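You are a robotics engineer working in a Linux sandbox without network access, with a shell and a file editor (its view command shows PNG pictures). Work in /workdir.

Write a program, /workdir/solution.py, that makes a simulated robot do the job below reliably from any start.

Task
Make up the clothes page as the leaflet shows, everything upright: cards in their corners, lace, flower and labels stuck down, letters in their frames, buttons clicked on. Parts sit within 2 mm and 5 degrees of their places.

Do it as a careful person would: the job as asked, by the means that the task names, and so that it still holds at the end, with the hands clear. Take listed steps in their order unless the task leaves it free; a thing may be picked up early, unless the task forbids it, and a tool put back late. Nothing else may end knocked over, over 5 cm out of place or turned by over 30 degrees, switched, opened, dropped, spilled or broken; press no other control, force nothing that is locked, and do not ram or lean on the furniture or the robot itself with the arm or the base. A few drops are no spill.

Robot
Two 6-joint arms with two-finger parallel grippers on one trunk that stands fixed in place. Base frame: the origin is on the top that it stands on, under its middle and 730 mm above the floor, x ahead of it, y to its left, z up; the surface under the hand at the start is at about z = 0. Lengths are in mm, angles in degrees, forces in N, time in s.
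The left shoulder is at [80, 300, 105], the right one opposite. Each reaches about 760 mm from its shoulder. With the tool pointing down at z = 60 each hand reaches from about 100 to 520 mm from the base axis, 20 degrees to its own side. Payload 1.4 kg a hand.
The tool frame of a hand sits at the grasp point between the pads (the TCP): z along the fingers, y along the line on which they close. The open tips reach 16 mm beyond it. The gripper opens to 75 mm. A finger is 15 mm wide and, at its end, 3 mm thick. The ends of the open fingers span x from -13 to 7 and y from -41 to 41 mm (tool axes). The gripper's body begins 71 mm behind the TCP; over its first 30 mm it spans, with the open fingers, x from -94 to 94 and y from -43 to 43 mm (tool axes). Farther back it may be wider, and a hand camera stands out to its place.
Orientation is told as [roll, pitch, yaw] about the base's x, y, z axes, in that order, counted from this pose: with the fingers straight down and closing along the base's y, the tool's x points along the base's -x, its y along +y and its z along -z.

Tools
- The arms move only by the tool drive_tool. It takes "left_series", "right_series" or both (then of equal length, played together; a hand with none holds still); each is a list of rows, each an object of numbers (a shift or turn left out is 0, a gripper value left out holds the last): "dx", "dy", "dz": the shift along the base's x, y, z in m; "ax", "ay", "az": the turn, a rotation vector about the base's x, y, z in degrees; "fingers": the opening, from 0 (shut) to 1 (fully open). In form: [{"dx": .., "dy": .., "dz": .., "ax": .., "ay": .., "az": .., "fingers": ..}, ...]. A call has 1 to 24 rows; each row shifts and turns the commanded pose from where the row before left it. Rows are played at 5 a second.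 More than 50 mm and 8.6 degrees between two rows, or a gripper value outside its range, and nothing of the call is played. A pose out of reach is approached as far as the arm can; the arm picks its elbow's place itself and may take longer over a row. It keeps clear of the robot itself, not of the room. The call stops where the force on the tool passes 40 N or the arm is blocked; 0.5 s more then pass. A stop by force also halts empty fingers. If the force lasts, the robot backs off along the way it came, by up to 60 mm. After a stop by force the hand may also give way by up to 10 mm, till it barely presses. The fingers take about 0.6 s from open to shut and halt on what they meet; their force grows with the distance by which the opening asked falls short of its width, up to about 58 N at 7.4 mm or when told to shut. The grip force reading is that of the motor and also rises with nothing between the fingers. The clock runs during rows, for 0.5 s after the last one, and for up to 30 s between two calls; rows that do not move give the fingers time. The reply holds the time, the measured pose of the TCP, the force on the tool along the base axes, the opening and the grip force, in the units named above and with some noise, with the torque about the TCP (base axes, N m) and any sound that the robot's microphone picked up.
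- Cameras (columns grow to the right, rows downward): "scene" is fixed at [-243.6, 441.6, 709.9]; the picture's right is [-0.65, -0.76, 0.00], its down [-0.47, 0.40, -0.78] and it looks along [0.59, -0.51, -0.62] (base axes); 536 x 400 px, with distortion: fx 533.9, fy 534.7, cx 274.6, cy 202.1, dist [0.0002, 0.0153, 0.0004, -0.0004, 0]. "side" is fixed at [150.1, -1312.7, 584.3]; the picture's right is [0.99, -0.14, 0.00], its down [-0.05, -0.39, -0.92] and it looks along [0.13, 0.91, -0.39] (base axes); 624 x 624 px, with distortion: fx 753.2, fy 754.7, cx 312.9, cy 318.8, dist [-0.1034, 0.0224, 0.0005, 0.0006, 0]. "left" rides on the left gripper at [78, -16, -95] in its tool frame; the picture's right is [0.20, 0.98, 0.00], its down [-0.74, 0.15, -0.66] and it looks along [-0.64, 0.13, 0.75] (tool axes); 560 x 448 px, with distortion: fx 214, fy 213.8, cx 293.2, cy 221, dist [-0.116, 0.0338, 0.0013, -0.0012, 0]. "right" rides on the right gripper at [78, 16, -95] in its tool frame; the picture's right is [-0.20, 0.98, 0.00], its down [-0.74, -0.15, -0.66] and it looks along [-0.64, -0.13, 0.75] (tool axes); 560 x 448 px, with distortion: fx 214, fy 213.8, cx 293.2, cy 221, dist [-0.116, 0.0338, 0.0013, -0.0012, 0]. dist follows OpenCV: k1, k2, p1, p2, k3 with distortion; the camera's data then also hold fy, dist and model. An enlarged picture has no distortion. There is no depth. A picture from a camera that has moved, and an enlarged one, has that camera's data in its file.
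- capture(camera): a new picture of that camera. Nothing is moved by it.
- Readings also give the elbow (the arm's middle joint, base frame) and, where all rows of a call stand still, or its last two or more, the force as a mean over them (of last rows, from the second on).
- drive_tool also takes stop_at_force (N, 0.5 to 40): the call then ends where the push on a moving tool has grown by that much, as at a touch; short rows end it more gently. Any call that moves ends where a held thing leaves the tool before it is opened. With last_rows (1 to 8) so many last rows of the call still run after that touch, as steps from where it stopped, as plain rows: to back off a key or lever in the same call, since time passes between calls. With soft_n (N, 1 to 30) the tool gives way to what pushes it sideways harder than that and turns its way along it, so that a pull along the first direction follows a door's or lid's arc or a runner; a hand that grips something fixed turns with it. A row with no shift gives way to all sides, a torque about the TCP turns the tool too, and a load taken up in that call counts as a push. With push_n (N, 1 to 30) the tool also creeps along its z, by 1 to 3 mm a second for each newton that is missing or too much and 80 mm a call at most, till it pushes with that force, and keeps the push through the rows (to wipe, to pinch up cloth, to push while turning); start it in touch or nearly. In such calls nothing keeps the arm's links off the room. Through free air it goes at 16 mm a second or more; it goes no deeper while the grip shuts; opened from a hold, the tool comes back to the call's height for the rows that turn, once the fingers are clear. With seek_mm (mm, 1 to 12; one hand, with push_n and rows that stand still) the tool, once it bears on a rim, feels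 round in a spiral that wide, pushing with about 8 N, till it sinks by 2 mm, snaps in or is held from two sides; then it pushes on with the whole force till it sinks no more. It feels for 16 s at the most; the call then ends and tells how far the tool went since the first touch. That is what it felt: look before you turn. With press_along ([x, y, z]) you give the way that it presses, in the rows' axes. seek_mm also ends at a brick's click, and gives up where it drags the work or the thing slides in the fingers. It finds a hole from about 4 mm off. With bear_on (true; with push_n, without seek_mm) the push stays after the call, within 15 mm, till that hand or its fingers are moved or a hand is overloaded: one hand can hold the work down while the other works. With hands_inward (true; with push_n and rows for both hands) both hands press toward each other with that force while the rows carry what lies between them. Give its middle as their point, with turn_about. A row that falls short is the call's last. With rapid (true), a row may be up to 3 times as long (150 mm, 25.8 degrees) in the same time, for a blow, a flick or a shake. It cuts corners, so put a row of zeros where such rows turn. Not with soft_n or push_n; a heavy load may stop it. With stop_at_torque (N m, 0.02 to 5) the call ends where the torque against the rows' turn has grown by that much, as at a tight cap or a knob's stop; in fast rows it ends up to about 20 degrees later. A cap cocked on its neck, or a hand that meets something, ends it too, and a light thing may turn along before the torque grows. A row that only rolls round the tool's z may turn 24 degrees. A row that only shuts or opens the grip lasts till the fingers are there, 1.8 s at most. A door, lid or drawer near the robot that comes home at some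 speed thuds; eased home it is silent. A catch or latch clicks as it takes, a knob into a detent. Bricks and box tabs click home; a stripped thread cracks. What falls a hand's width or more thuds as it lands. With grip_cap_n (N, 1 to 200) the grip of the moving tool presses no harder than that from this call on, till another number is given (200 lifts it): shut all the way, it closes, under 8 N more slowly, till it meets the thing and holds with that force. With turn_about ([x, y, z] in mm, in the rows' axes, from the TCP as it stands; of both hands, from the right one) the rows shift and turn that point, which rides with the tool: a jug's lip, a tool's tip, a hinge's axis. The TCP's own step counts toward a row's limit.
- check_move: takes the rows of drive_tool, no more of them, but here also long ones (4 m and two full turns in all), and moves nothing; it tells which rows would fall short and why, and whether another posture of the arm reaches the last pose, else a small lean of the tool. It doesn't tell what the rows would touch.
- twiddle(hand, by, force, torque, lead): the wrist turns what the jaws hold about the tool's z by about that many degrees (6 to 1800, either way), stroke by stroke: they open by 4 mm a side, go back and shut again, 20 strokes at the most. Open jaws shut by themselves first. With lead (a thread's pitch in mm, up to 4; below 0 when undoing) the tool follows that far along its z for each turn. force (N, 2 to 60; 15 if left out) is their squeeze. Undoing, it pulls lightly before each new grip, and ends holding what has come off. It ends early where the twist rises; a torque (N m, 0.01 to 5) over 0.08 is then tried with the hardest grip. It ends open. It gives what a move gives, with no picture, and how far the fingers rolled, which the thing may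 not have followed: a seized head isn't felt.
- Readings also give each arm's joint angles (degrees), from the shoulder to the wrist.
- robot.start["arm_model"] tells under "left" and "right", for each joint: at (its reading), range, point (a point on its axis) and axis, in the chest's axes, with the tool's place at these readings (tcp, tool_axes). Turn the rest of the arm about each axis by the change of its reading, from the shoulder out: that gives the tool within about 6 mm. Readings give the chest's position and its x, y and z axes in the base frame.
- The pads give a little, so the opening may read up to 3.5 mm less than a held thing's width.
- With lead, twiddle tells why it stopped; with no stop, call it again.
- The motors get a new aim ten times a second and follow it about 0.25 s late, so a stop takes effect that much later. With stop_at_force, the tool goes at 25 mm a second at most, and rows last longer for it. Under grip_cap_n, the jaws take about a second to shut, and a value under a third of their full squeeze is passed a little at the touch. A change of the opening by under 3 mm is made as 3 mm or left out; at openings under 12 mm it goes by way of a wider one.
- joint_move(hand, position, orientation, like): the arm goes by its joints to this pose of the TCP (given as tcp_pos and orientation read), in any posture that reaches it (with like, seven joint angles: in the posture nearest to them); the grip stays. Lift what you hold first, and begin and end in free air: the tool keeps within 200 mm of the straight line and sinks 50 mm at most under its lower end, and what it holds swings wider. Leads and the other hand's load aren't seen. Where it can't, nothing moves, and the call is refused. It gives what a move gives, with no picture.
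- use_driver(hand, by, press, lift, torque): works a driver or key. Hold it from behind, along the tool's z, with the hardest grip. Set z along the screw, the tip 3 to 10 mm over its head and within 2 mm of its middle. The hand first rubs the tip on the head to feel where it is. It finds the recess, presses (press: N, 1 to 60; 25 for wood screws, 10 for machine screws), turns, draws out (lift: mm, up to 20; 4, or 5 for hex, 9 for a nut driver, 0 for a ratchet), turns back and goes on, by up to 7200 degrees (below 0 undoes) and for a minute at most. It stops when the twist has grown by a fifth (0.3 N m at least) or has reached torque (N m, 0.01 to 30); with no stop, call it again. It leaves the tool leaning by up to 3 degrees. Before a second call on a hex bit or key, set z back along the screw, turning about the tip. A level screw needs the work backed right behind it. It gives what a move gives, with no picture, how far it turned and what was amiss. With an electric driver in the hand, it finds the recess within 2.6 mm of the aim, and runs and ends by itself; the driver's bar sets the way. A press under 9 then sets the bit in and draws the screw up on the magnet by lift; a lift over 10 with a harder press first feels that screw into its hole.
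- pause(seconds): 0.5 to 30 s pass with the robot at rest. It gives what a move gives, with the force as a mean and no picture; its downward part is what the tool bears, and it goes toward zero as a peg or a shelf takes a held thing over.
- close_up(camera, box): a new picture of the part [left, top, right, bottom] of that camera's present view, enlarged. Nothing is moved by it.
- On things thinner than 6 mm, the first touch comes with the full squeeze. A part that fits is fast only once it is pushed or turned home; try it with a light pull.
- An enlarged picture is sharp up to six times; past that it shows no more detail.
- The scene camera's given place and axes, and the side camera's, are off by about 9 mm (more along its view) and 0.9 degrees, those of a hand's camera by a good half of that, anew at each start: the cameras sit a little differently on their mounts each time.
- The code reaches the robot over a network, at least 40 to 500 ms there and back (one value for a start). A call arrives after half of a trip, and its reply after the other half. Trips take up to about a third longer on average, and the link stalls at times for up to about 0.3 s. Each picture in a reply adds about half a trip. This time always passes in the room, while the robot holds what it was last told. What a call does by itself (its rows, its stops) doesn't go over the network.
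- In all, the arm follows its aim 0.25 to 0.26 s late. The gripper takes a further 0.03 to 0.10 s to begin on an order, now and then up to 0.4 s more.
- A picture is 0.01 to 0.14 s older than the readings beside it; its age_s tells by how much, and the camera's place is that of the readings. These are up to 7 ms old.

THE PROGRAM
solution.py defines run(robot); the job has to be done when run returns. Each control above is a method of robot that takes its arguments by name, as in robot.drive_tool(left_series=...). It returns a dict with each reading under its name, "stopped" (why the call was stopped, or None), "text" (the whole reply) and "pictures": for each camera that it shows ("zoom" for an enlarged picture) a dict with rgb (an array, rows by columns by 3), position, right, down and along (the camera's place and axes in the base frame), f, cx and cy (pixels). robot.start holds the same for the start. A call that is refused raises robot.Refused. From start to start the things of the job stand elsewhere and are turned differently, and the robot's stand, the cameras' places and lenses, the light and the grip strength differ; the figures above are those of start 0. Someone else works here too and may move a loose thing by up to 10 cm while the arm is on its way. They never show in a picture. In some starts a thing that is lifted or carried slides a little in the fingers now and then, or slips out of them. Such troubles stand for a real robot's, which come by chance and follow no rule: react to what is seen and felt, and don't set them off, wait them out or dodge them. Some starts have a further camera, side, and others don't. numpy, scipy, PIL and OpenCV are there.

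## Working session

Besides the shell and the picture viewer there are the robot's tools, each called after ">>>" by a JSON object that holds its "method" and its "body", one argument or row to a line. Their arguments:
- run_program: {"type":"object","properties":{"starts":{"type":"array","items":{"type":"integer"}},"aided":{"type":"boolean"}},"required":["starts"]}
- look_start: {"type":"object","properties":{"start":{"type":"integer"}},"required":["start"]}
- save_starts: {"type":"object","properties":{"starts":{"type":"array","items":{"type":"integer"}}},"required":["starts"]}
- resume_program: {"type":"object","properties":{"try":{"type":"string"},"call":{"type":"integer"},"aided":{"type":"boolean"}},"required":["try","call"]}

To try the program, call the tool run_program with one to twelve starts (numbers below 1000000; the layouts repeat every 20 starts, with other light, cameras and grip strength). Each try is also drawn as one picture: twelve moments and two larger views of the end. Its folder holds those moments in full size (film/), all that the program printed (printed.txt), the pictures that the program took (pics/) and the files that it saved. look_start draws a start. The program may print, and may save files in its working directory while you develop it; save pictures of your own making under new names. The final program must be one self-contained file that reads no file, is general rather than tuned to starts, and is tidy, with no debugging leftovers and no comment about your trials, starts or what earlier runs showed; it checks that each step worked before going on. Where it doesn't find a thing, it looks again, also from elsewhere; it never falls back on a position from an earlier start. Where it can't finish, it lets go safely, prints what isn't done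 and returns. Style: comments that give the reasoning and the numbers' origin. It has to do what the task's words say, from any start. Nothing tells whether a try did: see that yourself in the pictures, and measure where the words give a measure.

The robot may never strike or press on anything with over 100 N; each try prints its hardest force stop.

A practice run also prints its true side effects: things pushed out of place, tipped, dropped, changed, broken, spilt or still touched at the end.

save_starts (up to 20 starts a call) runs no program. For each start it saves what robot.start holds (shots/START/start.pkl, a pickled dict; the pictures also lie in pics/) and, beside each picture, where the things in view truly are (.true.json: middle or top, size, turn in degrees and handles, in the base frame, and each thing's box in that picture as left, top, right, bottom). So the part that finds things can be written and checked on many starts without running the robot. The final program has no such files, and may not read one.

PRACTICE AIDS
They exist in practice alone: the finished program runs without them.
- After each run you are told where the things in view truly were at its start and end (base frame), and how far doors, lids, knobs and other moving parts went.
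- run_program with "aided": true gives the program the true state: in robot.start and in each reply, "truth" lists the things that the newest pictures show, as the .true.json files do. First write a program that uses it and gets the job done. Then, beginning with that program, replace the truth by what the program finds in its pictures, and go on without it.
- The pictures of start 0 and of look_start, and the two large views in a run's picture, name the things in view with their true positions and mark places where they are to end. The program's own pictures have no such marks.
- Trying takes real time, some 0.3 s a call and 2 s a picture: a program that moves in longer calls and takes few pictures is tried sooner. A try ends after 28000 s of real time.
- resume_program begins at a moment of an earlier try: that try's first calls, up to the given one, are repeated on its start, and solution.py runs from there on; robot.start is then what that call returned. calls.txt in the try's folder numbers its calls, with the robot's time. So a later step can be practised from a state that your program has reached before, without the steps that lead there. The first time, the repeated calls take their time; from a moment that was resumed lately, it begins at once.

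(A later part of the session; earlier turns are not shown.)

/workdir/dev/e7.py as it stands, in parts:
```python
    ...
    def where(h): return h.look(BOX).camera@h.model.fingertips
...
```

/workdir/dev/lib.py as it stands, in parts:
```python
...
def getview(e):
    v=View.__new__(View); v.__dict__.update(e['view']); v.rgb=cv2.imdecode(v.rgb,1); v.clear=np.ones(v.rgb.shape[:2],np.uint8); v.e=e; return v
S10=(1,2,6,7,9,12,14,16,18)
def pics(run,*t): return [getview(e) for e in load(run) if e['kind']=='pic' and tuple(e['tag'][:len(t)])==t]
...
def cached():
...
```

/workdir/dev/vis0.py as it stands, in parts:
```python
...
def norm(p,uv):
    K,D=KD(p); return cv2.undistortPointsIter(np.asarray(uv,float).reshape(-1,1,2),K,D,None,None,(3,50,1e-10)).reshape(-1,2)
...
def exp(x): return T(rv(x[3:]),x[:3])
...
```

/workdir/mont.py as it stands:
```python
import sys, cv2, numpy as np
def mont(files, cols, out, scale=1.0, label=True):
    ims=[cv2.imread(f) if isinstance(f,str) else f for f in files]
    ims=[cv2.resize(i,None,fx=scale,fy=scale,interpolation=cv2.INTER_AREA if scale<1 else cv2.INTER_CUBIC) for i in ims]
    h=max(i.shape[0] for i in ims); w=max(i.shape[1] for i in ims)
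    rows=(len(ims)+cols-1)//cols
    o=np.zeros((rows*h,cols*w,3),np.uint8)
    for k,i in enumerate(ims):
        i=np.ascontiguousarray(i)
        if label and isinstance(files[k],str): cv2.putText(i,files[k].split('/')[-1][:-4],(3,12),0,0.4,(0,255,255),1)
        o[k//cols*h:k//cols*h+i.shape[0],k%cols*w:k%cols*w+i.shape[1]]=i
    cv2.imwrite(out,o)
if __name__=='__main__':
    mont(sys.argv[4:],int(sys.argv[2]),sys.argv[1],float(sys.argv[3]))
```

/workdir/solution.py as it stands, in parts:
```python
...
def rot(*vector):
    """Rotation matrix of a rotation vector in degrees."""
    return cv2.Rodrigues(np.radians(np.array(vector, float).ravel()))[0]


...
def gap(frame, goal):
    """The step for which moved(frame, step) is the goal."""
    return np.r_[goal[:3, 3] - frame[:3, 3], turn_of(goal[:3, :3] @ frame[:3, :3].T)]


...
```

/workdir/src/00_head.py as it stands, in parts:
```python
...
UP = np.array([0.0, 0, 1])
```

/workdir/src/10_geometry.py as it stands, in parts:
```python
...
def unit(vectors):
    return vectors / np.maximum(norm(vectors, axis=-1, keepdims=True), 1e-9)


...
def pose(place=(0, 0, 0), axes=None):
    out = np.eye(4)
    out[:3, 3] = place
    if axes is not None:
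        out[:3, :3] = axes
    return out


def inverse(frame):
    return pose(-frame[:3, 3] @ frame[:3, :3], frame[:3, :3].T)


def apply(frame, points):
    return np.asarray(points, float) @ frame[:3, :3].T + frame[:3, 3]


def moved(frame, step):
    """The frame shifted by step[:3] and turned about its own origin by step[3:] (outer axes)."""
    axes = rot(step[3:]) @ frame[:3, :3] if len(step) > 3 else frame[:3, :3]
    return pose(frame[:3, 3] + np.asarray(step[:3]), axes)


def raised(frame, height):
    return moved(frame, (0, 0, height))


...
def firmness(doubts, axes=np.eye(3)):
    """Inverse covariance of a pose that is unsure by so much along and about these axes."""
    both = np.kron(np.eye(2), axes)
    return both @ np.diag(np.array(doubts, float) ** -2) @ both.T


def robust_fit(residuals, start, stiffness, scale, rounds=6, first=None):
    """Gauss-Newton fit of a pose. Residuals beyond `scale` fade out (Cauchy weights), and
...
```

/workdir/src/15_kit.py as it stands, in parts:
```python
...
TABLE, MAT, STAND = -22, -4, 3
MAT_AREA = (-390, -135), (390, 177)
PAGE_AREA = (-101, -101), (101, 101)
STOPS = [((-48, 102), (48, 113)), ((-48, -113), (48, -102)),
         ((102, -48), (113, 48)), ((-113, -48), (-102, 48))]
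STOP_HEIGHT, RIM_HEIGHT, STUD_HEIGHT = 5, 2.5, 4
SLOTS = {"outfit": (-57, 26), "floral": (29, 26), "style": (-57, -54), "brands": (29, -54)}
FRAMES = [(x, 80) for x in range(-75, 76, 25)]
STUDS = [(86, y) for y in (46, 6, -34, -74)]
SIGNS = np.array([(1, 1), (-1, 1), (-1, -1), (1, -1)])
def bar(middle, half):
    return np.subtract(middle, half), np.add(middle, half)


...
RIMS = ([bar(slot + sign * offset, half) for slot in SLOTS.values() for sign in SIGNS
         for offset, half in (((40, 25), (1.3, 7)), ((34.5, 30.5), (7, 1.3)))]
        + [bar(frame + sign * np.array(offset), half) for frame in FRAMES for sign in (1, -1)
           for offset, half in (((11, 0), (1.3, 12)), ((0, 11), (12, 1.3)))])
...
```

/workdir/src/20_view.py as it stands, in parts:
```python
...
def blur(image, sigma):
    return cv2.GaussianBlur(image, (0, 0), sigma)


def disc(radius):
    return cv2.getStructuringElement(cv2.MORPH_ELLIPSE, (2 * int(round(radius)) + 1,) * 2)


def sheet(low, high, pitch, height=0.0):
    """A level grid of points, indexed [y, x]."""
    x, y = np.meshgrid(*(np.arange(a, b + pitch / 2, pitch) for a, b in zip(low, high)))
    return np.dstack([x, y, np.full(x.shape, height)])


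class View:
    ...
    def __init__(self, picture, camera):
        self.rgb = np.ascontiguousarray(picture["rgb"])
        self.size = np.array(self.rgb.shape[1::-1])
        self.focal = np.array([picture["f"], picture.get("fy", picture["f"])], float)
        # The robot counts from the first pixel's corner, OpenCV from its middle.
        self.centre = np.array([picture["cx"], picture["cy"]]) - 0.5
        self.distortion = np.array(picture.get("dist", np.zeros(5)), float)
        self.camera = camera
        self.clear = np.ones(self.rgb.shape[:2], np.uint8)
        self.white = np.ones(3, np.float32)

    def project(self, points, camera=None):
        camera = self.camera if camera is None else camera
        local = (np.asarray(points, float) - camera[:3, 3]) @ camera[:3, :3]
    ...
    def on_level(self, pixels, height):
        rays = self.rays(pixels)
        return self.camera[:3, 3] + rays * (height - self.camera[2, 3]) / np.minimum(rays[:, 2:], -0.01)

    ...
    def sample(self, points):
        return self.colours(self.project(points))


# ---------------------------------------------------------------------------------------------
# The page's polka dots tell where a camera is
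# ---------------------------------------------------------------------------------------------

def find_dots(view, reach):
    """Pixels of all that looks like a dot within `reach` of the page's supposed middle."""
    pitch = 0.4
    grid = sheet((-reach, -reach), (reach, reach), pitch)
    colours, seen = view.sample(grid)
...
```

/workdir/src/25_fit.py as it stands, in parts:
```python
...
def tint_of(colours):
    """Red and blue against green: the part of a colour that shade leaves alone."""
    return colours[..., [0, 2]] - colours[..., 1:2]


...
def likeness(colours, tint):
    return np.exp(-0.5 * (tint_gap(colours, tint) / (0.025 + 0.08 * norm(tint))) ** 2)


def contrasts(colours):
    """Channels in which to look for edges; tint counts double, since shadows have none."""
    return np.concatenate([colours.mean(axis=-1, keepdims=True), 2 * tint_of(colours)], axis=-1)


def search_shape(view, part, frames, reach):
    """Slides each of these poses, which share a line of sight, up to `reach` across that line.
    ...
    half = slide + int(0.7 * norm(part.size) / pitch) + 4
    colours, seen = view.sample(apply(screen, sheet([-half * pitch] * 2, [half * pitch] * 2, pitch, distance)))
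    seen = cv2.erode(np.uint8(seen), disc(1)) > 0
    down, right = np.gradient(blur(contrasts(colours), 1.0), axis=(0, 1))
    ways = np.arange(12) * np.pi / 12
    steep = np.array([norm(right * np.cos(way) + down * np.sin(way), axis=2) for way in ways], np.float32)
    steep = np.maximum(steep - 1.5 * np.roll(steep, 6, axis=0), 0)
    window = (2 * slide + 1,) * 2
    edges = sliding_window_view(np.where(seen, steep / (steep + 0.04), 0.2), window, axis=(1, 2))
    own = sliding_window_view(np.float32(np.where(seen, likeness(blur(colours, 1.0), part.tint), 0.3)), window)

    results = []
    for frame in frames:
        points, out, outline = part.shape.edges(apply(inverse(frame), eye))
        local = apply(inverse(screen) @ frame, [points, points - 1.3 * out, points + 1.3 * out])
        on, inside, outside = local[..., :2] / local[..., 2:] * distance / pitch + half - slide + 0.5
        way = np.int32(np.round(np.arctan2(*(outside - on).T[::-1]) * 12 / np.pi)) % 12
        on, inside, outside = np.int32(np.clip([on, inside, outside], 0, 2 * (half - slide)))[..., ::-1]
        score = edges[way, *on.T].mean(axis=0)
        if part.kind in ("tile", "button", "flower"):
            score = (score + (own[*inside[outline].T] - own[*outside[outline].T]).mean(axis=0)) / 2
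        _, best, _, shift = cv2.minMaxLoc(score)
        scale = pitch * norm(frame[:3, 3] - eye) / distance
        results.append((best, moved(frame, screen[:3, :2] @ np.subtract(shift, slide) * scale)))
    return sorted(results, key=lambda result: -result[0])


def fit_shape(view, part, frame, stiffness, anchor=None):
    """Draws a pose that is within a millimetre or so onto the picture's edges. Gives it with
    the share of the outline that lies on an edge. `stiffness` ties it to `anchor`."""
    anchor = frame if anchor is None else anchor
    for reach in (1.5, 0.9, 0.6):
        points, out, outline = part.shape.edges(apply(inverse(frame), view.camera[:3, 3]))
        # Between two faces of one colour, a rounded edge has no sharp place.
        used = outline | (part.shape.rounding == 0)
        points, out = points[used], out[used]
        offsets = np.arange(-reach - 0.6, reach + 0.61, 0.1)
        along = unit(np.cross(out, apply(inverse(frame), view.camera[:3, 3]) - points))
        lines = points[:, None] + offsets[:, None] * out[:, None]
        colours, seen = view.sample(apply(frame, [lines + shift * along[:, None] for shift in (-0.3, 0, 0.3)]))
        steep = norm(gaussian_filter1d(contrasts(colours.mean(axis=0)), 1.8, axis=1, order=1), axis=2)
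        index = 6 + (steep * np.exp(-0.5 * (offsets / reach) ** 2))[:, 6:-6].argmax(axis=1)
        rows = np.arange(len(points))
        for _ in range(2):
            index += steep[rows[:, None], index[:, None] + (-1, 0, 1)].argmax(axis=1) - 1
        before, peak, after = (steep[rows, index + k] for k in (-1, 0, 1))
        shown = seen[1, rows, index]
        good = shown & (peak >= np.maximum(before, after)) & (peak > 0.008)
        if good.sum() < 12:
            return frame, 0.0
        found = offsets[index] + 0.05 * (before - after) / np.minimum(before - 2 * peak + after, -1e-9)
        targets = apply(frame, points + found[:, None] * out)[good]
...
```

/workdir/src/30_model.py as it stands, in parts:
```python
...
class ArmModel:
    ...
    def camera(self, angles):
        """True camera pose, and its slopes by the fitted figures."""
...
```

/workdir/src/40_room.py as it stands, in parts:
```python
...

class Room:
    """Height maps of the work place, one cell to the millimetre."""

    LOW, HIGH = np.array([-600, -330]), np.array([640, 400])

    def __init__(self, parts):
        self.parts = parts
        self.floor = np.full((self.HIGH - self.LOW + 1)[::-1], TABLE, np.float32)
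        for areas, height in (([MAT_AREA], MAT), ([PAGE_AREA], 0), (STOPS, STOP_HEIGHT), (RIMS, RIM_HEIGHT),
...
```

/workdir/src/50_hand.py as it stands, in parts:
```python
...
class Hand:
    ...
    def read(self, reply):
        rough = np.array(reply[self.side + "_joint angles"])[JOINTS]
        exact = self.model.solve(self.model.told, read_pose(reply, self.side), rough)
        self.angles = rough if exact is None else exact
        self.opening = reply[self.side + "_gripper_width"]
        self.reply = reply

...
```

```bash
cd /workdir; cat >> /tmp/a.py <<'E'
R=np.mean(R,0)
for x in R: print([round(float((x*np.cos(k*th)).mean()*(.2 if k else .1)),3) for k in range(7)],[round(float((x*np.sin(k*th)).mean()*.2),3) for k in range(7)])
E
timeout 300 python /tmp/a.py | tail -2
cat > src/17_parts.py <<'E'

# Outlines of the letters, in tenths of a millimetre, each with the light side to its right.
LETTERS = {
    "C": "20,-54 -1,-56 -20,-51 -36,-41 -46,-25 -50,-2 -47,22 -36,41 -20,51 -1,55 24,52 40,43 50,25 31,19 "
         "25,29 19,34 9,37 0,37 -15,32 -24,20 -27,5 -26,-12 -21,-26 -13,-34 -1,-38 14,-37 24,-31 33,-18 "
         "52,-25 48,-34 39,-44 29,-51",
    "L": "42,-53 -37,-53 -37,53 -14,53 -14,-36 42,-36",
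    "T": "11,-53 -11,-53 -11,36 -45,36 -45,53 45,53 45,36 11,36",
    "H": "-45,-53 -45,53 -23,53 -23,11 23,11 23,53 45,53 45,-53 23,-53 23,-8 -23,-8 -23,-53",
    "E": "45,-53 -41,-53 -41,53 42,53 42,36 -18,36 -18,9 38,9 38,-8 -18,-8 -18,-36 45,-36",
    "S": "25,-52 4,-55 -20,-53 -34,-47 -44,-35 -47,-25 -25,-22 -22,-30 -18,-34 -6,-38 14,-37 21,-33 24,-27 "
         "24,-20 19,-14 10,-10 -24,-2 -32,3 -38,9 -42,19 -41,34 -36,43 -27,50 -6,55 17,53 32,48 41,37 43,28 "
         "22,25 15,35 3,39 -13,37 -20,29 -19,21 -14,16 29,4 37,-1 43,-8 46,-19 44,-36 37,-45"}
PEARL_RADIUS, PEARL_HEIGHT = 1.75, 6.3     # the bead in the flower's heart, over the flower's middle
OUTLINE, RIDGE, PRINT = range(3)


def circle(count):
    turns = np.arange(count) * 2 * np.pi / count
    return np.c_[np.cos(turns), np.sin(turns)]


def letter_marks(letter):
    """A letter's edges. An edge is a point, the way along the edge and the way across it."""
    if letter == "O":
        # Two ovals, a hair fuller at the shoulders than at the foot.
        ring = circle(48) @ (1, 1j)
        loops = [ring * (5.44 - 0.03 * ring ** 2 + (0.006 - 0.014j) * ring ** 3 - 0.06 * ring ** 4).real,
                 (ring * (3.46 - 0.33 * ring ** 2 - (0.003 + 0.011j) * ring ** 3 - 0.02 * ring ** 4).real)[::-1]]
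    else:
        loops = [np.array([pair.split(",") for pair in LETTERS[letter].split()], float) @ (0.1, 0.1j)]
    marks = []
    for loop in loops:
        corners = np.c_[loop.real, loop.imag, np.full(len(loop), SHAPES["tile"].size[2] / 2)]
        for a, b in zip(np.roll(corners, 1, axis=0), corners):
            count, along = int(norm(b - a) / 1.1) + 1, unit(b - a)
            marks += [(a + (b - a) * (n + 0.5) / count, along, np.cross(along, UP)) for n in range(count)]
    return np.array(marks)


class Shape:
    """An upright box or cylinder with rounded edges, kept as points along those edges."""

    def __init__(self, size, rounding=0.0, is_round=False):
        self.size, self.rounding, self.is_round = np.array(size, float), rounding, is_round
        plan = circle(40) if is_round else SIGNS
        self.corners = np.array([(*xy, z) for xy in plan[::1 + is_round] for z in (1, -1)]) * self.size / 2
        top = np.c_[plan, np.ones(len(plan))] * (self.size / 2 - rounding)
        bottom = top * (1, 1, -1)
        walls = unit(np.cross(top - np.roll(top, 1, axis=0), UP))
        samples = []
        for k, wall in enumerate(walls):
            for a, b, other in ((top[k - 1], top[k], UP), (bottom[k - 1], bottom[k], -UP),
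                                (top[k - 1], bottom[k - 1], walls[k - 1])):
                count = int(norm(b - a) / self.size.max() * 20) + 1
                samples += [(a + (b - a) * (n + 0.5) / count, unit(b - a), wall, other) for n in range(count)]
        self.points, self.along, self.face, self.other_face = np.array(samples).transpose(1, 0, 2)

    def edges(self, eye):
        """The edges that show from `eye`, and whether each is outline or a ridge within it."""
        sight = unit(eye - self.points)
        facing = np.array([(sight * face).sum(axis=1) for face in (self.face, self.other_face)])
        between = self.face + self.other_face
        outline = facing.prod(axis=0) < 0
        shown = outline | ((facing.min(axis=0) > 0.2) & (norm(between, axis=1) < 1.5))
        out = unit(np.cross(self.along, sight))
        out *= np.where((out * between).sum(axis=1) < 0, -1, 1)[:, None]
        points = self.points + self.rounding * np.where(outline[:, None], out, unit(between))
        return np.stack([points, self.along, out], axis=1)[shown], np.where(outline, OUTLINE, RIDGE)[shown]


SHAPES = {"card": Shape((76, 57, 5)), "lace": Shape((74, 20, 4)), "flower": Shape((26, 26, 16), 3, True),
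          "label": Shape((40, 13, 6), 0.5), "tile": Shape((18, 18, 12), 0.8), "button": Shape((16, 16, 10), 0.8, True)}


class Part:
    def __init__(self, name, kind, place, colour, base=None):
        self.name, self.kind, self.shape, self.base = name, kind, SHAPES[kind], base
        self.size = self.shape.size
        self.place = raised(pose(place), self.size[2] / 2)
        self.tint, self.shade = np.array(colour[:2]), colour[2]
        self.is_flat = kind in ("card", "lace", "label")
        self.marks = letter_marks(name[-1]) if kind == "tile" else np.zeros((0, 3, 3))
        self.pose = None
        self.top_known = kind not in ("tile", "button")
        self.done = False

    def corners(self, frame=None):
        return apply(self.pose if frame is None else frame, self.shape.corners)

    def edges(self, eye):
        """The shape's edges and the print's, in the part's frame; the latter point to the light side."""
        edges, roles = self.shape.edges(eye)
        sight = unit(eye - UP * self.size[2] / 2)
        marks = self.marks
        if self.kind == "flower":
            across = unit(np.cross(sight, (0.6, 0.8, 0)))
            ring = circle(24) @ np.array([across, np.cross(sight, across)])
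            marks = np.stack([UP * PEARL_HEIGHT + PEARL_RADIUS * ring, np.cross(ring, sight), -ring], axis=1)
        if sight[2] < 0.2:
            return edges, roles
        return np.concatenate([edges, marks]), np.r_[roles, np.full(len(marks), PRINT)]


def kit():
    """The parts in the leaflet's order. A colour is log red/green, log blue/green and log
    brightness, all against the page's white."""
    colours = {"outfit": (0.35, 0.1, -0.65), "floral": (0.2, -0.05, -0.27),
               "style": (0.12, 0.04, -0.22), "brands": (0.1, -0.17, -0.38)}
    parts = [Part(name + " card", "card", (*slot, 0), colours[name]) for name, slot in SLOTS.items()]
    _, floral, _, brands = parts
    x, y = SLOTS["floral"]
    lace = Part("lace", "lace", (x, y, 5), (0.12, 0.04, -0.25), floral)
    parts += [lace, Part("flower", "flower", (x - 18, y, 9), (0.22, -0.13, -0.8), lace)]
    x, y = SLOTS["brands"]
    parts += [Part(name + " label", "label", (x - 8, y + up, 5), colour, brands) for name, up, colour in (
        ("grey", 17, (-0.02, 0.05, -0.42)), ("red", 0, (0.72, 0.1, -0.5)), ("black", -17, (0, 0, -1.05)))]
    tints = (0.82, 0.1), (0.42, -0.45), (0.15, -0.7), (-0.33, -0.33), (-0.62, 0.01), (-0.34, 0.36), (0.22, 0.42)
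    parts += [Part("letter " + letter, "tile", (*frame, 0), (*tint, -0.5))
              for letter, frame, tint in zip("CLOTHES", FRAMES, tints)]
    return parts + [Part(f"button {n}", "button", (*stud, 0), (0.16, -0.42, -0.5)) for n, stud in enumerate(STUDS, 1)]
E
python - <<'E'
import re
s=open('/workdir/src/25_fit.py').read()
s=s[:s.index('    results = []\n')]+'''    results = []
    for frame in frames:
        edges, roles = part.edges(apply(inverse(frame), eye))
        points, along, out = edges.transpose(1, 0, 2)
        local = apply(inverse(screen) @ frame, [points, points + along, points - 1.3 * out, points + 1.3 * out])
        on, ahead, inside, outside = local[..., :2] / local[..., 2:] * distance / pitch + half - slide + 0.5
        way = np.int32(np.round(np.arctan2(*(ahead - on).T[::-1]) * 12 / np.pi) + 6) % 12
        on, inside, outside = np.int32(np.clip([on, inside, outside], 0, 2 * (half - slide)))[..., ::-1]
        score = edginess[way, *on.T].mean(axis=0)
        if not part.is_flat:
            score = (score + (own[*inside[roles == OUTLINE].T] - own[*outside[roles == OUTLINE].T]).mean(axis=0)) / 2
        _, best, _, shift = cv2.minMaxLoc(score)
        scale = pitch * norm(frame[:3, 3] - eye) / distance
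        results.append((best, moved(frame, screen[:3, :2] @ np.subtract(shift, slide) * scale)))
    return sorted(results, key=lambda result: -result[0])


def measure_edges(view, frame, edges, signed, reach):
    """How far across each of these edges the picture has one, how clear that is (0 for none),
    and whether the place can be seen at all. Signed edges must go from dark to light."""
    points, along, out = edges.transpose(1, 0, 2)
    offsets = np.arange(-reach - 0.6, reach + 0.61, 0.1)
    lines = points[:, None] + offsets[:, None] * out[:, None]
    colours, seen = view.sample(apply(frame, [lines + shift * along[:, None] for shift in (-0.3, 0, 0.3)]))
    slopes = gaussian_filter1d(contrasts(colours.mean(axis=0)), 1.8, axis=1, order=1)
    # A blurred edge lies where the brightness itself is steepest, not its logarithm.
    light = gaussian_filter1d(np.exp(colours.mean(axis=(0, 3))), 1.8, axis=1)
    steep = norm(slopes, axis=2) * light / light.mean(axis=1, keepdims=True)
    steep *= (slopes[..., 0] > 0) | ~np.reshape(signed, (-1, 1))
    index = 6 + (steep * np.exp(-0.5 * (offsets / reach) ** 2))[:, 6:-6].argmax(axis=1)
    rows = np.arange(len(points))
    for _ in range(2):
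        index += steep[rows[:, None], index[:, None] + (-1, 0, 1)].argmax(axis=1) - 1
    before, peak, after = (steep[rows, index + k] for k in (-1, 0, 1))
    found = offsets[index] + 0.05 * (before - after) / np.minimum(before - 2 * peak + after, -1e-9)
    shown = seen[1, rows, index] & view.reaches(apply(frame, points))
    good = shown & (peak >= np.maximum(before, after)) & (peak > 0.008)
    return np.where(good, found, 0), good * peak / (peak + 0.01), shown


def fit_shape(view, part, frame, stiffness, anchor=None):
    """Draws a pose that is within a millimetre or so onto the picture's edges. Gives it with
    the share of its edges that the picture has. `stiffness` ties it to `anchor`."""
    anchor = frame if anchor is None else anchor
    for reach in (1.5, 0.9, 0.6):
        edges, roles = part.edges(apply(inverse(frame), view.camera[:3, 3]))
        # A rounded ridge has no sharp place, and neither has the outline of petals.
        used = roles == PRINT if part.kind == "flower" else (roles != RIDGE) | (part.shape.rounding == 0)
        if not used.any():
            return frame, 0.0
        found, clarity, shown = measure_edges(view, frame, edges[used], roles[used] == PRINT, reach)
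        good = clarity > 0
        if good.sum() < 8:
            return frame, 0.0
        points, along, out = edges[used][good].transpose(1, 0, 2)
        targets = apply(frame, points + found[good, None] * out)
        normals = unit(np.cross(targets - view.camera[:3, 3], along @ frame[:3, :3].T))

        def residuals(trial):
            return ((apply(trial, points) - targets) * normals).sum(axis=1) * clarity[good]
        # Neighbouring points err alike: together they are worth about a dozen.
        frame = robust_fit(residuals, anchor, stiffness * good.sum() / 12, reach / 4, rounds=8, first=frame)
    return frame, (np.abs(residuals(frame)) < 0.3 * clarity[good]).sum() / max(shown.sum(), 0.4 * len(shown))


def learn_print(view, part):
    """Notes the clearest edges of a flat part's print; they tell it from whatever lies behind."""
    pitch, inside = 0.15, part.size[:2] / 2 - 1.2
    grid = sheet(-inside, inside, pitch, part.size[2] / 2)
    colours, seen = view.sample(apply(part.pose, grid))
    light = blur(np.exp(colours.mean(axis=2)), 0.25 / pitch)
    slopes = np.dstack([*np.gradient(light, pitch)[::-1], np.zeros_like(light)])
    steep = norm(slopes, axis=2) * cv2.erode(np.uint8(seen), disc(0.5 / pitch), borderValue=0)
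    peaks = (steep == cv2.dilate(steep, disc(np.sqrt(inside.prod()) / 20 / pitch))) & (steep > 0.15 * light)
    across = unit(slopes[peaks])
    marks = np.stack([grid[peaks], np.cross(across, UP), across], axis=1)
    part.marks = marks[np.argsort(-steep[peaks])[:200]]


def read_letter(view, part, frame):
    """Of the eight ways in which a tile fills this outline, the one whose letter the picture
    shows; None if it shows none."""
    points, _, across = part.marks[..., :2].transpose(1, 0, 2)
    # What a slightly wrong pose or a blurred, fatter stroke would do to the edges.
    allowed = np.c_[across, across * points[:, :1], across * points[:, 1:], np.ones(len(points))]
    best, least = None, 0.2
    for flip, turn in itertools.product((0, 180), (0, 90, 180, 270)):
        trial = frame @ pose(axes=rot(flip, 0, 0) @ rot(0, 0, turn))
        if view.facing(trial) > 0.2:
            found, clarity, shown = measure_edges(view, trial, part.marks, True, 1.2)
            good = clarity > 0.6
            if good.mean() > 0.6:
                found -= allowed @ np.linalg.lstsq(np.vstack([allowed[good], np.diag([0, 0, 20, 20, 20, 20, 1])]),
                                                   np.r_[found[good], np.zeros(7)], rcond=None)[0]
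                misfit = np.sqrt(np.mean(np.where(good, np.minimum(abs(found), 0.4), 0.4)[shown] ** 2))
                if misfit < least:
                    best, least = trial, misfit
    return best
'''
s=s.replace("    edges = sliding_window_view(","    edginess = sliding_window_view(")
open('/workdir/src/25_fit.py','w').write(s)
s=open('/workdir/src/20_view.py').read()
s=s.replace('''        return self.colours(self.project(points))
''','''        return self.colours(self.project(points))

    def reaches(self, points):
        """Whether the camera sees these points past the low things that stand before them."""
        path = points + np.array([2.5, 4, 7, 11, 16, 22])[:, None, None] * unit(self.camera[:3, 3] - points)
        return (under(self.relief, path) < path[..., 2] + 0.3).all(axis=0)

    def facing(self, frame):
        """Cosine of the angle between a frame's z and the way to the camera."""
        return unit(apply(inverse(frame), self.camera[:3, 3]))[2]
''').replace('''        self.white = np.ones(3, np.float32)
''','''        self.white = np.ones(3, np.float32)
        self.relief = None
        self.dots = 0
''')
open('/workdir/src/20_view.py','w').write(s)
s=open('/workdir/src/40_room.py').read()
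s=s[:s.index('class Room')]+'''# Height maps of the work place have one cell to the millimetre.
MAP_LOW, MAP_HIGH = np.array([-600, -400]), np.array([640, 400])


def cells(points):
    return np.int32(np.clip(np.asarray(points)[..., :2], MAP_LOW, MAP_HIGH) - MAP_LOW + 0.5)


def under(heights, points):
    at = cells(points)
    return heights[at[..., 1], at[..., 0]]


def headroom(heights, frames, points):
    """For each frame, how far its points could sink before one touches."""
    frames = np.float32(frames).reshape(-1, 4, 4)
    placed = np.float32(points) @ frames[:, :3, :3].transpose(0, 2, 1) + frames[:, None, :3, 3]
    return (placed[..., 2] - under(heights, placed)).min(axis=1)


def grown(heights, margin):
    return cv2.dilate(heights, disc(margin))


class Room:
    """What is known of the work place."""

    def __init__(self, parts):
        self.parts = parts
        self.floor = np.full((MAP_HIGH - MAP_LOW + 1)[::-1], TABLE, np.float32)
        for areas, height in (([MAT_AREA], MAT), ([PAGE_AREA], 0), (STOPS, STOP_HEIGHT), (RIMS, RIM_HEIGHT),
                              ([bar(stud, 2) for stud in STUDS], STUD_HEIGHT)):
            for low, high in areas:
                cv2.rectangle(self.floor, cells(low), cells(high), height, -1)
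        self.clutter = self.floor.copy()

    def heights(self, without=None):
        """The map with all known parts on it."""
        heights = self.clutter.copy()
        known = [part.corners() for part in self.parts if part.pose is not None and part is not without]
        for corners in sorted(known, key=lambda points: points[:, 2].max()):
            cv2.fillConvexPoly(heights, cv2.convexHull(cells(corners)), corners[:, 2].max())
        return np.maximum(heights, self.clutter)
'''
open('/workdir/src/40_room.py','w').write(s)
s=open('/workdir/dev/lib.py').read()
s=s.replace("v.e=e; return v\nS10","v.e=e; v.relief=FLOOR; return v\nFLOOR=Room([]).floor\nS10")
open('/workdir/dev/lib.py','w').write(s)
E
cat > /tmp/a.py <<'E'
exec(open('/workdir/dev/lib.py').read())
import collections; R=collections.defaultdict(list)
for s,V,T in cached():
    P=kit()
    for v in V:
        t=v.e['tag']
        if t[0] not in('near','far'): continue
        tr=T[t[1]]; c=[p for p in P if np.abs(p.size-tr['size']).max()<1.5 and (p.kind!='card' or p.name==tr['name'])]
        if tr['tilt'] not in (0,180) or not c: continue
        F=pose(tr['p'],rot(0,0,tr['yaw']+90))
        if c[0].kind!='tile': F[2,3]=STAND+c[0].size[2]/2
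        col,ok=v.sample(apply(F,[[x,y,c[0].size[2]/2] for x,y in SIGNS*c[0].size[:2]*.36])); p=min(c,key=lambda p:norm(p.tint-np.median(tint_of(col),0))+(abs(p.shade-np.median(col)) if p.kind=='label' else 0))
        if not ok.all(): continue
        sc,G=search_shape(v,p,[F],8)[0]
        G,sh=fit_shape(v,p,G,firmness([30,30,.05 if p.kind=='flower' else 30,.3,.3,10 if p.kind!='flower' else .1]),F)
        if sc<.3: print('lost',s,t[0],p.name,round(sc,2),round(sh,2)); continue
        R[(p.name,t[0])].append(np.r_[gap(F,G)[[0,1,2,5]],sc,sh])
        if p.kind=='tile':
            L=read_letter(v,p,G)
            if (L is None)!=(tr['tilt']==180) or (L is not None and norm(gap(F,L)[3:])>10): print('misread',s,t[0],p.name,L is not None and gap(F,L)[3:])
for k in sorted(R): a=np.array(R[k]); print(str(k).ljust(26),len(a),a.mean(0),a.std(0)[:4],a.min(0)[4:])
E
timeout 600 python /tmp/a.py
```

```text
[5.508, -0.019, -0.047, 0.006, -0.1, 0.003, 0.003] [0.0, -0.024, 0.006, 0.014, -0.001, -0.001, -0.001]
[3.488, -0.023, -0.327, -0.003, -0.045, 0.001, 0.014] [0.0, -0.025, -0.006, 0.011, 0.001, -0.0, 0.002]
lost 1 near letter T 0.07 0.22
misread 6 near letter L False
lost 9 near letter T 0.04 0.27
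misread 12 near letter S False
('black label', 'far')     9 [-0.09 -0.1  -0.6   0.1   0.65  0.99] [0.73 0.26 0.16 0.08] [0.64 0.97]
('black label', 'near')    9 [ 0.26 -0.17 -0.2   0.17  0.69  0.91] [0.86 0.39 0.15 0.17] [0.68 0.87]
('brands card', 'far')     9 [ 0.73  0.26  0.59 -0.22  0.81  0.99] [0.74 0.68 1.04 0.05] [0.78 0.98]
('brands card', 'near')    9 [-0.35  0.16  0.53  0.11  0.81  1.  ] [0.47 0.38 0.59 0.07] [0.76 0.99]
('floral card', 'far')     9 [ 0.33  0.65 -0.86 -0.21  0.8   0.97] [0.76 0.26 0.73 0.15] [0.79 0.97]
('floral card', 'near')    9 [ 1.47  0.13 -0.49 -0.18  0.81  0.97] [0.52 0.38 0.47 0.07] [0.77 0.93]
('flower', 'far')          5 [ 0.97 -0.88  0.    0.    0.72  0.99] [0.37 0.3  0.   0.  ] [0.66 0.96]
('flower', 'near')         9 [ 0.76 -0.59  0.   -0.    0.63  0.86] [0.33 0.22 0.   0.  ] [0.59 0.83]
('grey label', 'far')      9 [-1.34  1.06 -2.95  0.33  0.6   0.94] [0.82 0.76 1.28 0.07] [0.58 0.83]
('grey label', 'near')     9 [ 0.87  0.47 -1.06  0.14  0.62  0.93] [0.91 0.44 1.33 0.16] [0.6  0.83]
('lace', 'far')            9 [-0.39  0.39 -2.37 -0.17  0.73  0.92] [0.54 0.31 0.88 0.17] [0.71 0.9 ]
('lace', 'near')           9 [ 1.13  0.01 -1.65 -0.13  0.72  0.91] [0.53 0.21 0.56 0.06] [0.67 0.86]
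('letter C', 'far')        6 [ 0.04 -0.05  1.8   0.17  0.79  0.9 ] [0.39 0.37 1.   0.3 ] [0.59 0.69]
('letter C', 'near')       4 [ 2.09 -0.65  1.8  -0.12  0.75  0.86] [0.68 0.92 1.16 0.34] [0.58 0.73]
('letter E', 'far')        9 [ 0.02 -0.17  0.79 -0.03  0.82  0.98] [1.65 0.33 0.55 0.26] [0.74 0.89]
('letter E', 'near')       9 [-0.91 -0.1   0.71  0.11  0.84  0.97] [0.61 0.9  0.69 0.34] [0.77 0.76]
('letter H', 'far')        6 [-0.23  0.29  1.05  0.25  0.84  1.  ] [0.61 0.61 0.49 0.28] [0.79 0.98]
('letter H', 'near')       6 [-0.1   0.07  1.36  0.13  0.86  0.96] [1.12 0.35 0.43 0.35] [0.84 0.86]
('letter L', 'far')        8 [0.09 0.03 1.89 0.18 0.83 0.99] [0.53 0.59 0.88 0.29] [0.67 0.94]
('letter L', 'near')       8 [ 1.25 -0.33  2.01  0.01  0.73  0.94] [1.63 0.72 0.7  0.28] [0.32 0.75]
('letter O', 'far')        7 [-0.32  0.44  0.86  0.3   0.9   1.  ] [0.59 0.59 0.41 0.3 ] [0.86 0.99]
('letter O', 'near')       8 [-0.5   0.28  1.29  0.44  0.9   0.99] [0.35 0.41 0.42 0.41] [0.86 0.91]
('letter S', 'far')        6 [ 0.24  0.15  0.69 -0.08  0.74  0.97] [0.73 0.35 1.04 0.5 ] [0.69 0.86]
('letter S', 'near')       8 [ 2.17 -0.35  1.66 -0.18  0.74  0.93] [1.29 0.55 1.11 0.42] [0.38 0.6 ]
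('letter T', 'far')        8 [-0.03  0.21  0.38  0.07  0.81  0.99] [1.78 0.62 0.49 0.26] [0.77 0.94]
('letter T', 'near')       9 [-0.21 -0.48  0.71  0.11  0.81  0.98] [0.62 0.93 0.85 0.26] [0.75 0.87]
('outfit card', 'far')     9 [-2.5   0.96 -0.58 -0.01  0.88  0.95] [0.68 0.5  1.48 0.06] [0.87 0.84]
('outfit card', 'near')    9 [ 1.96 -0.27  0.34 -0.17  0.9   0.99] [0.74 0.63 0.5  0.07] [0.87 0.95]
('red label', 'far')       9 [0.26 0.36 0.25 0.28 0.86 1.  ] [0.46 0.53 0.46 0.06] [0.85 1.  ]
('red label', 'near')      9 [1.16 0.31 0.8  0.21 0.87 0.97] [0.85 0.6  0.51 0.18] [0.85 0.72]
('style card', 'far')      9 [ 0.39 -0.18 -1.21 -0.12  0.88  0.93] [0.42 0.62 0.25 0.11] [0.82 0.56]
('style card', 'near')     9 [ 1.48 -0.29 -0.35 -0.09  0.89  0.99] [0.58 0.26 0.23 0.05] [0.84 0.92]
```

```bash
cd /workdir
python - <<'E'
s=open('/workdir/src/17_parts.py').read()
s=s.replace("5.44 - 0.03 * ring ** 2","5.51 - 0.05 * ring ** 2").replace("0.06 * ring ** 4","0.1 * ring ** 4").replace("3.46 - 0.33","3.49 - 0.33").replace("0.02 * ring ** 4","0.05 * ring ** 4")
open('/workdir/src/17_parts.py','w').write(s)
E
cat > /tmp/a.py <<'E'
exec(open('/workdir/dev/lib.py').read()); from buttons import BUT
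import collections
ims=[];BT=[]
for s,V,T in cached():
    P=kit(); best=collections.defaultdict(list); false=[]
    things=[t['p'] for t in T if 'tile' in t['name']]+[np.array([*b,-5.]) for b in BUT[s]]
    for v in V:
        if v.e['tag'][0]!='survey': continue
        o=1 if v.e['side']=='right' else -1; x,y=((100,140),(130,-10),(130,-150),(360,-150),(360,0),(330,150))[v.e['tag'][1]]; spot=np.array([o*x,y])
        G=sheet(spot-(190,130),spot+(190,110),1.5,0); c,ok=v.sample(G); c=blur(c,.7)
        on=v.on_level(v.project(np.array(things)),0)
        for b in on[-4:]:
            m=(norm(G-b,axis=2)<7)&ok
            if m.sum()>30: BT.append(np.median(tint_of(c[m]),0))
        for p in P[5:6]+P[9:17]:
            L=np.float32(likeness(c,p.tint)*ok); r=blur(L,4/1.5)-blur(L,12/1.5); pk=(r==cv2.dilate(r,disc(8)))&(r>.08)
            for g,rr in zip(G[pk],r[pk]):
                d=norm(on-g,axis=1)
                if p.kind=='flower' and norm(g[:2]-(-195,-80))<20: best['f'].append(rr)
                elif d.min()<12 and p.kind!='flower' and (p.kind=='button')==(d.argmin()>=len(on)-4): best[d.argmin()].append((rr,p.name[-1]))
                elif rr>.15: false.append((round(float(rr),2),p.name[-1],int(g[0]),int(g[1])))
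    print(s,' '.join('%.2f%s'%max(best[k],default=(0,'-')) for k in range(len(things))),'flower',np.array(best['f']),len(false)); print('   ',*sorted(false)[::-1][:14])
print(np.percentile(BT,[2,10,50,90,98],axis=0).T)
E
timeout 600 python /tmp/a.py
```

```text
1 0.62C 0.56L 0.57O 0.55T 0.49H 0.55E 0.47S 0.651 0.641 0.601 0.611 flower [0.47 0.5  0.5 ] 152
    (0.58, 'C', -236, 100) (0.57, 'C', 357, 5) (0.56, 'C', 332, 5) (0.56, '1', 319, -170) (0.46, 'C', -230, 101) (0.46, 'C', -362, 38) (0.44, 'r', -7, 250) (0.44, 'C', -232, 96) (0.44, 'C', -240, 98) (0.43, 'r', -305, -3) (0.43, 'C', -232, 143) (0.43, 'C', -234, 143) (0.42, 'C', 11, 226) (0.41, 'r', 38, 250)
2 0.65C 0.55L 0.56O 0.54T 0.53H 0.50E 0.49S 0.631 0.631 0.631 0.591 flower [0.23 0.49 0.5 ] 134
    (0.62, 'C', -236, 100) (0.56, 'C', 356, 5) (0.55, 'C', 332, 5) (0.46, 'r', -9, 250) (0.46, 'C', -232, 101) (0.45, 'C', -239, 98) (0.44, 'C', 11, 226) (0.44, 'C', -234, 143) (0.44, 'C', -362, 42) (0.43, 'C', -233, 143) (0.43, 'C', -235, 108) (0.41, 'C', -296, 38) (0.41, 'C', -305, 6) (0.4, 'r', -305, -3)
6 0.47C 0.58L 0.63O 0.53T 0.46H 0.51E 0.56S 0.651 0.651 0.591 0.541 flower [0.45 0.46 0.52 0.52] 151
    (0.59, 'C', -234, 100) (0.57, 'C', 356, 3) (0.57, 'C', 332, 3) (0.49, 'C', -230, 101) (0.45, 'r', -9, 250) (0.44, 'C', -232, 143) (0.44, 'C', -239, 146) (0.44, 'C', -239, 100) (0.43, 'C', -233, 119) (0.4, 'C', 549, 84) (0.39, 'C', -304, 6) (0.39, 'C', -362, 42) (0.38, 'r', 34, 250) (0.38, 'C', 497, -40)
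7 0.54C 0.49L 0.64O 0.54T 0.64H 0.51E 0.50S 0.631 0.641 0.611 0.641 flower [0.46 0.51 0.48] 151
    (0.6, 'C', -234, 100) (0.56, 'C', 357, 5) (0.56, 'C', 332, 5) (0.48, 'C', -362, 36) (0.45, 'C', -232, 101) (0.45, 'C', -361, 41) (0.44, 'C', -232, 96) (0.44, 'C', -240, 98) (0.44, 'C', -295, 38) (0.43, 'C', 501, -40) (0.43, 'C', -304, 6) (0.42, 'r', -305, -3) (0.42, 'C', -232, 141) (0.42, 'C', -234, 145)
9 0.65C 0.54L 0.60O 0.56T 0.52H 0.54E 0.52S 0.551 0.651 0.641 0.571 flower [0.55 0.39 0.45] 158
    (0.59, 'C', -236, 100) (0.57, 'C', 357, 5) (0.56, 'C', 332, 5) (0.48, 'r', 41, 250) (0.47, 'r', -7, 250) (0.47, 'C', -362, 36) (0.46, 'r', -305, -3) (0.44, 'C', -233, 101) (0.42, 'C', 450, 44) (0.42, 'C', -232, 141) (0.42, 'C', -232, 95) (0.41, 'C', -239, 97) (0.4, 'r', -306, 22) (0.4, 'C', 498, -40)
12 0.48C 0.51L 0.60O 0.56T 0.62H 0.51E 0.53S 0.651 0.651 0.601 0.561 flower [0.44 0.49 0.47] 169
    (0.59, 'C', -236, 100) (0.57, 'C', 357, 6) (0.55, 'C', 332, 5) (0.54, '1', 300, -148) (0.49, 'r', -305, -3) (0.48, 'r', 31, 250) (0.46, 'C', -362, 36) (0.44, 'r', 145, 242) (0.44, 'r', -12, 250) (0.44, 'C', -233, 101) (0.43, 'r', -306, 23) (0.43, 'C', 5, 224) (0.42, 'C', -232, 95) (0.41, 'C', 452, 48)
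14 0.52C 0.57L 0.56O 0.55T 0.58H 0.55E 0.62S 0.631 0.581 0.611 0.601 flower [0.46 0.46 0.48] 152
    (0.58, 'C', -236, 100) (0.57, 'C', 357, 5) (0.57, 'C', 332, 5) (0.55, '1', 297, -175) (0.47, 'r', -305, -3) (0.47, 'C', -362, 38) (0.45, 'r', 168, 250) (0.45, 'C', -230, 99) (0.44, 'r', 27, 250) (0.44, 'C', -240, 98) (0.43, 'C', -232, 96) (0.43, 'C', -361, 41) (0.42, 'r', -306, 23) (0.42, 'C', 450, 47)
16 0.62C 0.56L 0.59O 0.55T 0.53H 0.50E 0.65S 0.641 0.641 0.611 0.471 flower [0.44 0.45 0.51 0.51] 158
    (0.62, 'C', -236, 100) (0.56, 'C', 357, 5) (0.56, 'C', 333, 5) (0.53, '1', -9, -172) (0.49, '1', 309, -172) (0.47, 'r', 166, 250) (0.46, 'r', 47, 250) (0.46, 'C', -232, 102) (0.46, 'C', -365, 36) (0.44, 'C', -235, 96) (0.43, 'r', 13, 250) (0.43, 'C', -235, 143) (0.43, 'C', -242, 97) (0.43, 'C', -362, 42)
18 0.64C 0.50L 0.56O 0.53T 0.53H 0.56E 0.62S 0.621 0.651 0.641 0.621 flower [0.43 0.45 0.41 0.5 ] 110
    (0.61, 'C', -237, 100) (0.55, 'C', 356, 3) (0.55, 'C', 332, 3) (0.48, 'C', -362, 36) (0.45, 'C', -230, 99) (0.44, 'r', -306, -3) (0.44, 'C', -234, 143) (0.44, 'C', -234, 97) (0.43, 'C', -232, 96) (0.42, 'C', -232, 141) (0.42, 'C', -361, 41) (0.41, 'r', -308, 23) (0.4, 'r', -6, 250) (0.4, 'C', 1, 230)
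[[ 0.07  0.08  0.12  0.13  0.14]
 [-0.36 -0.35 -0.32 -0.22 -0.16]]
```

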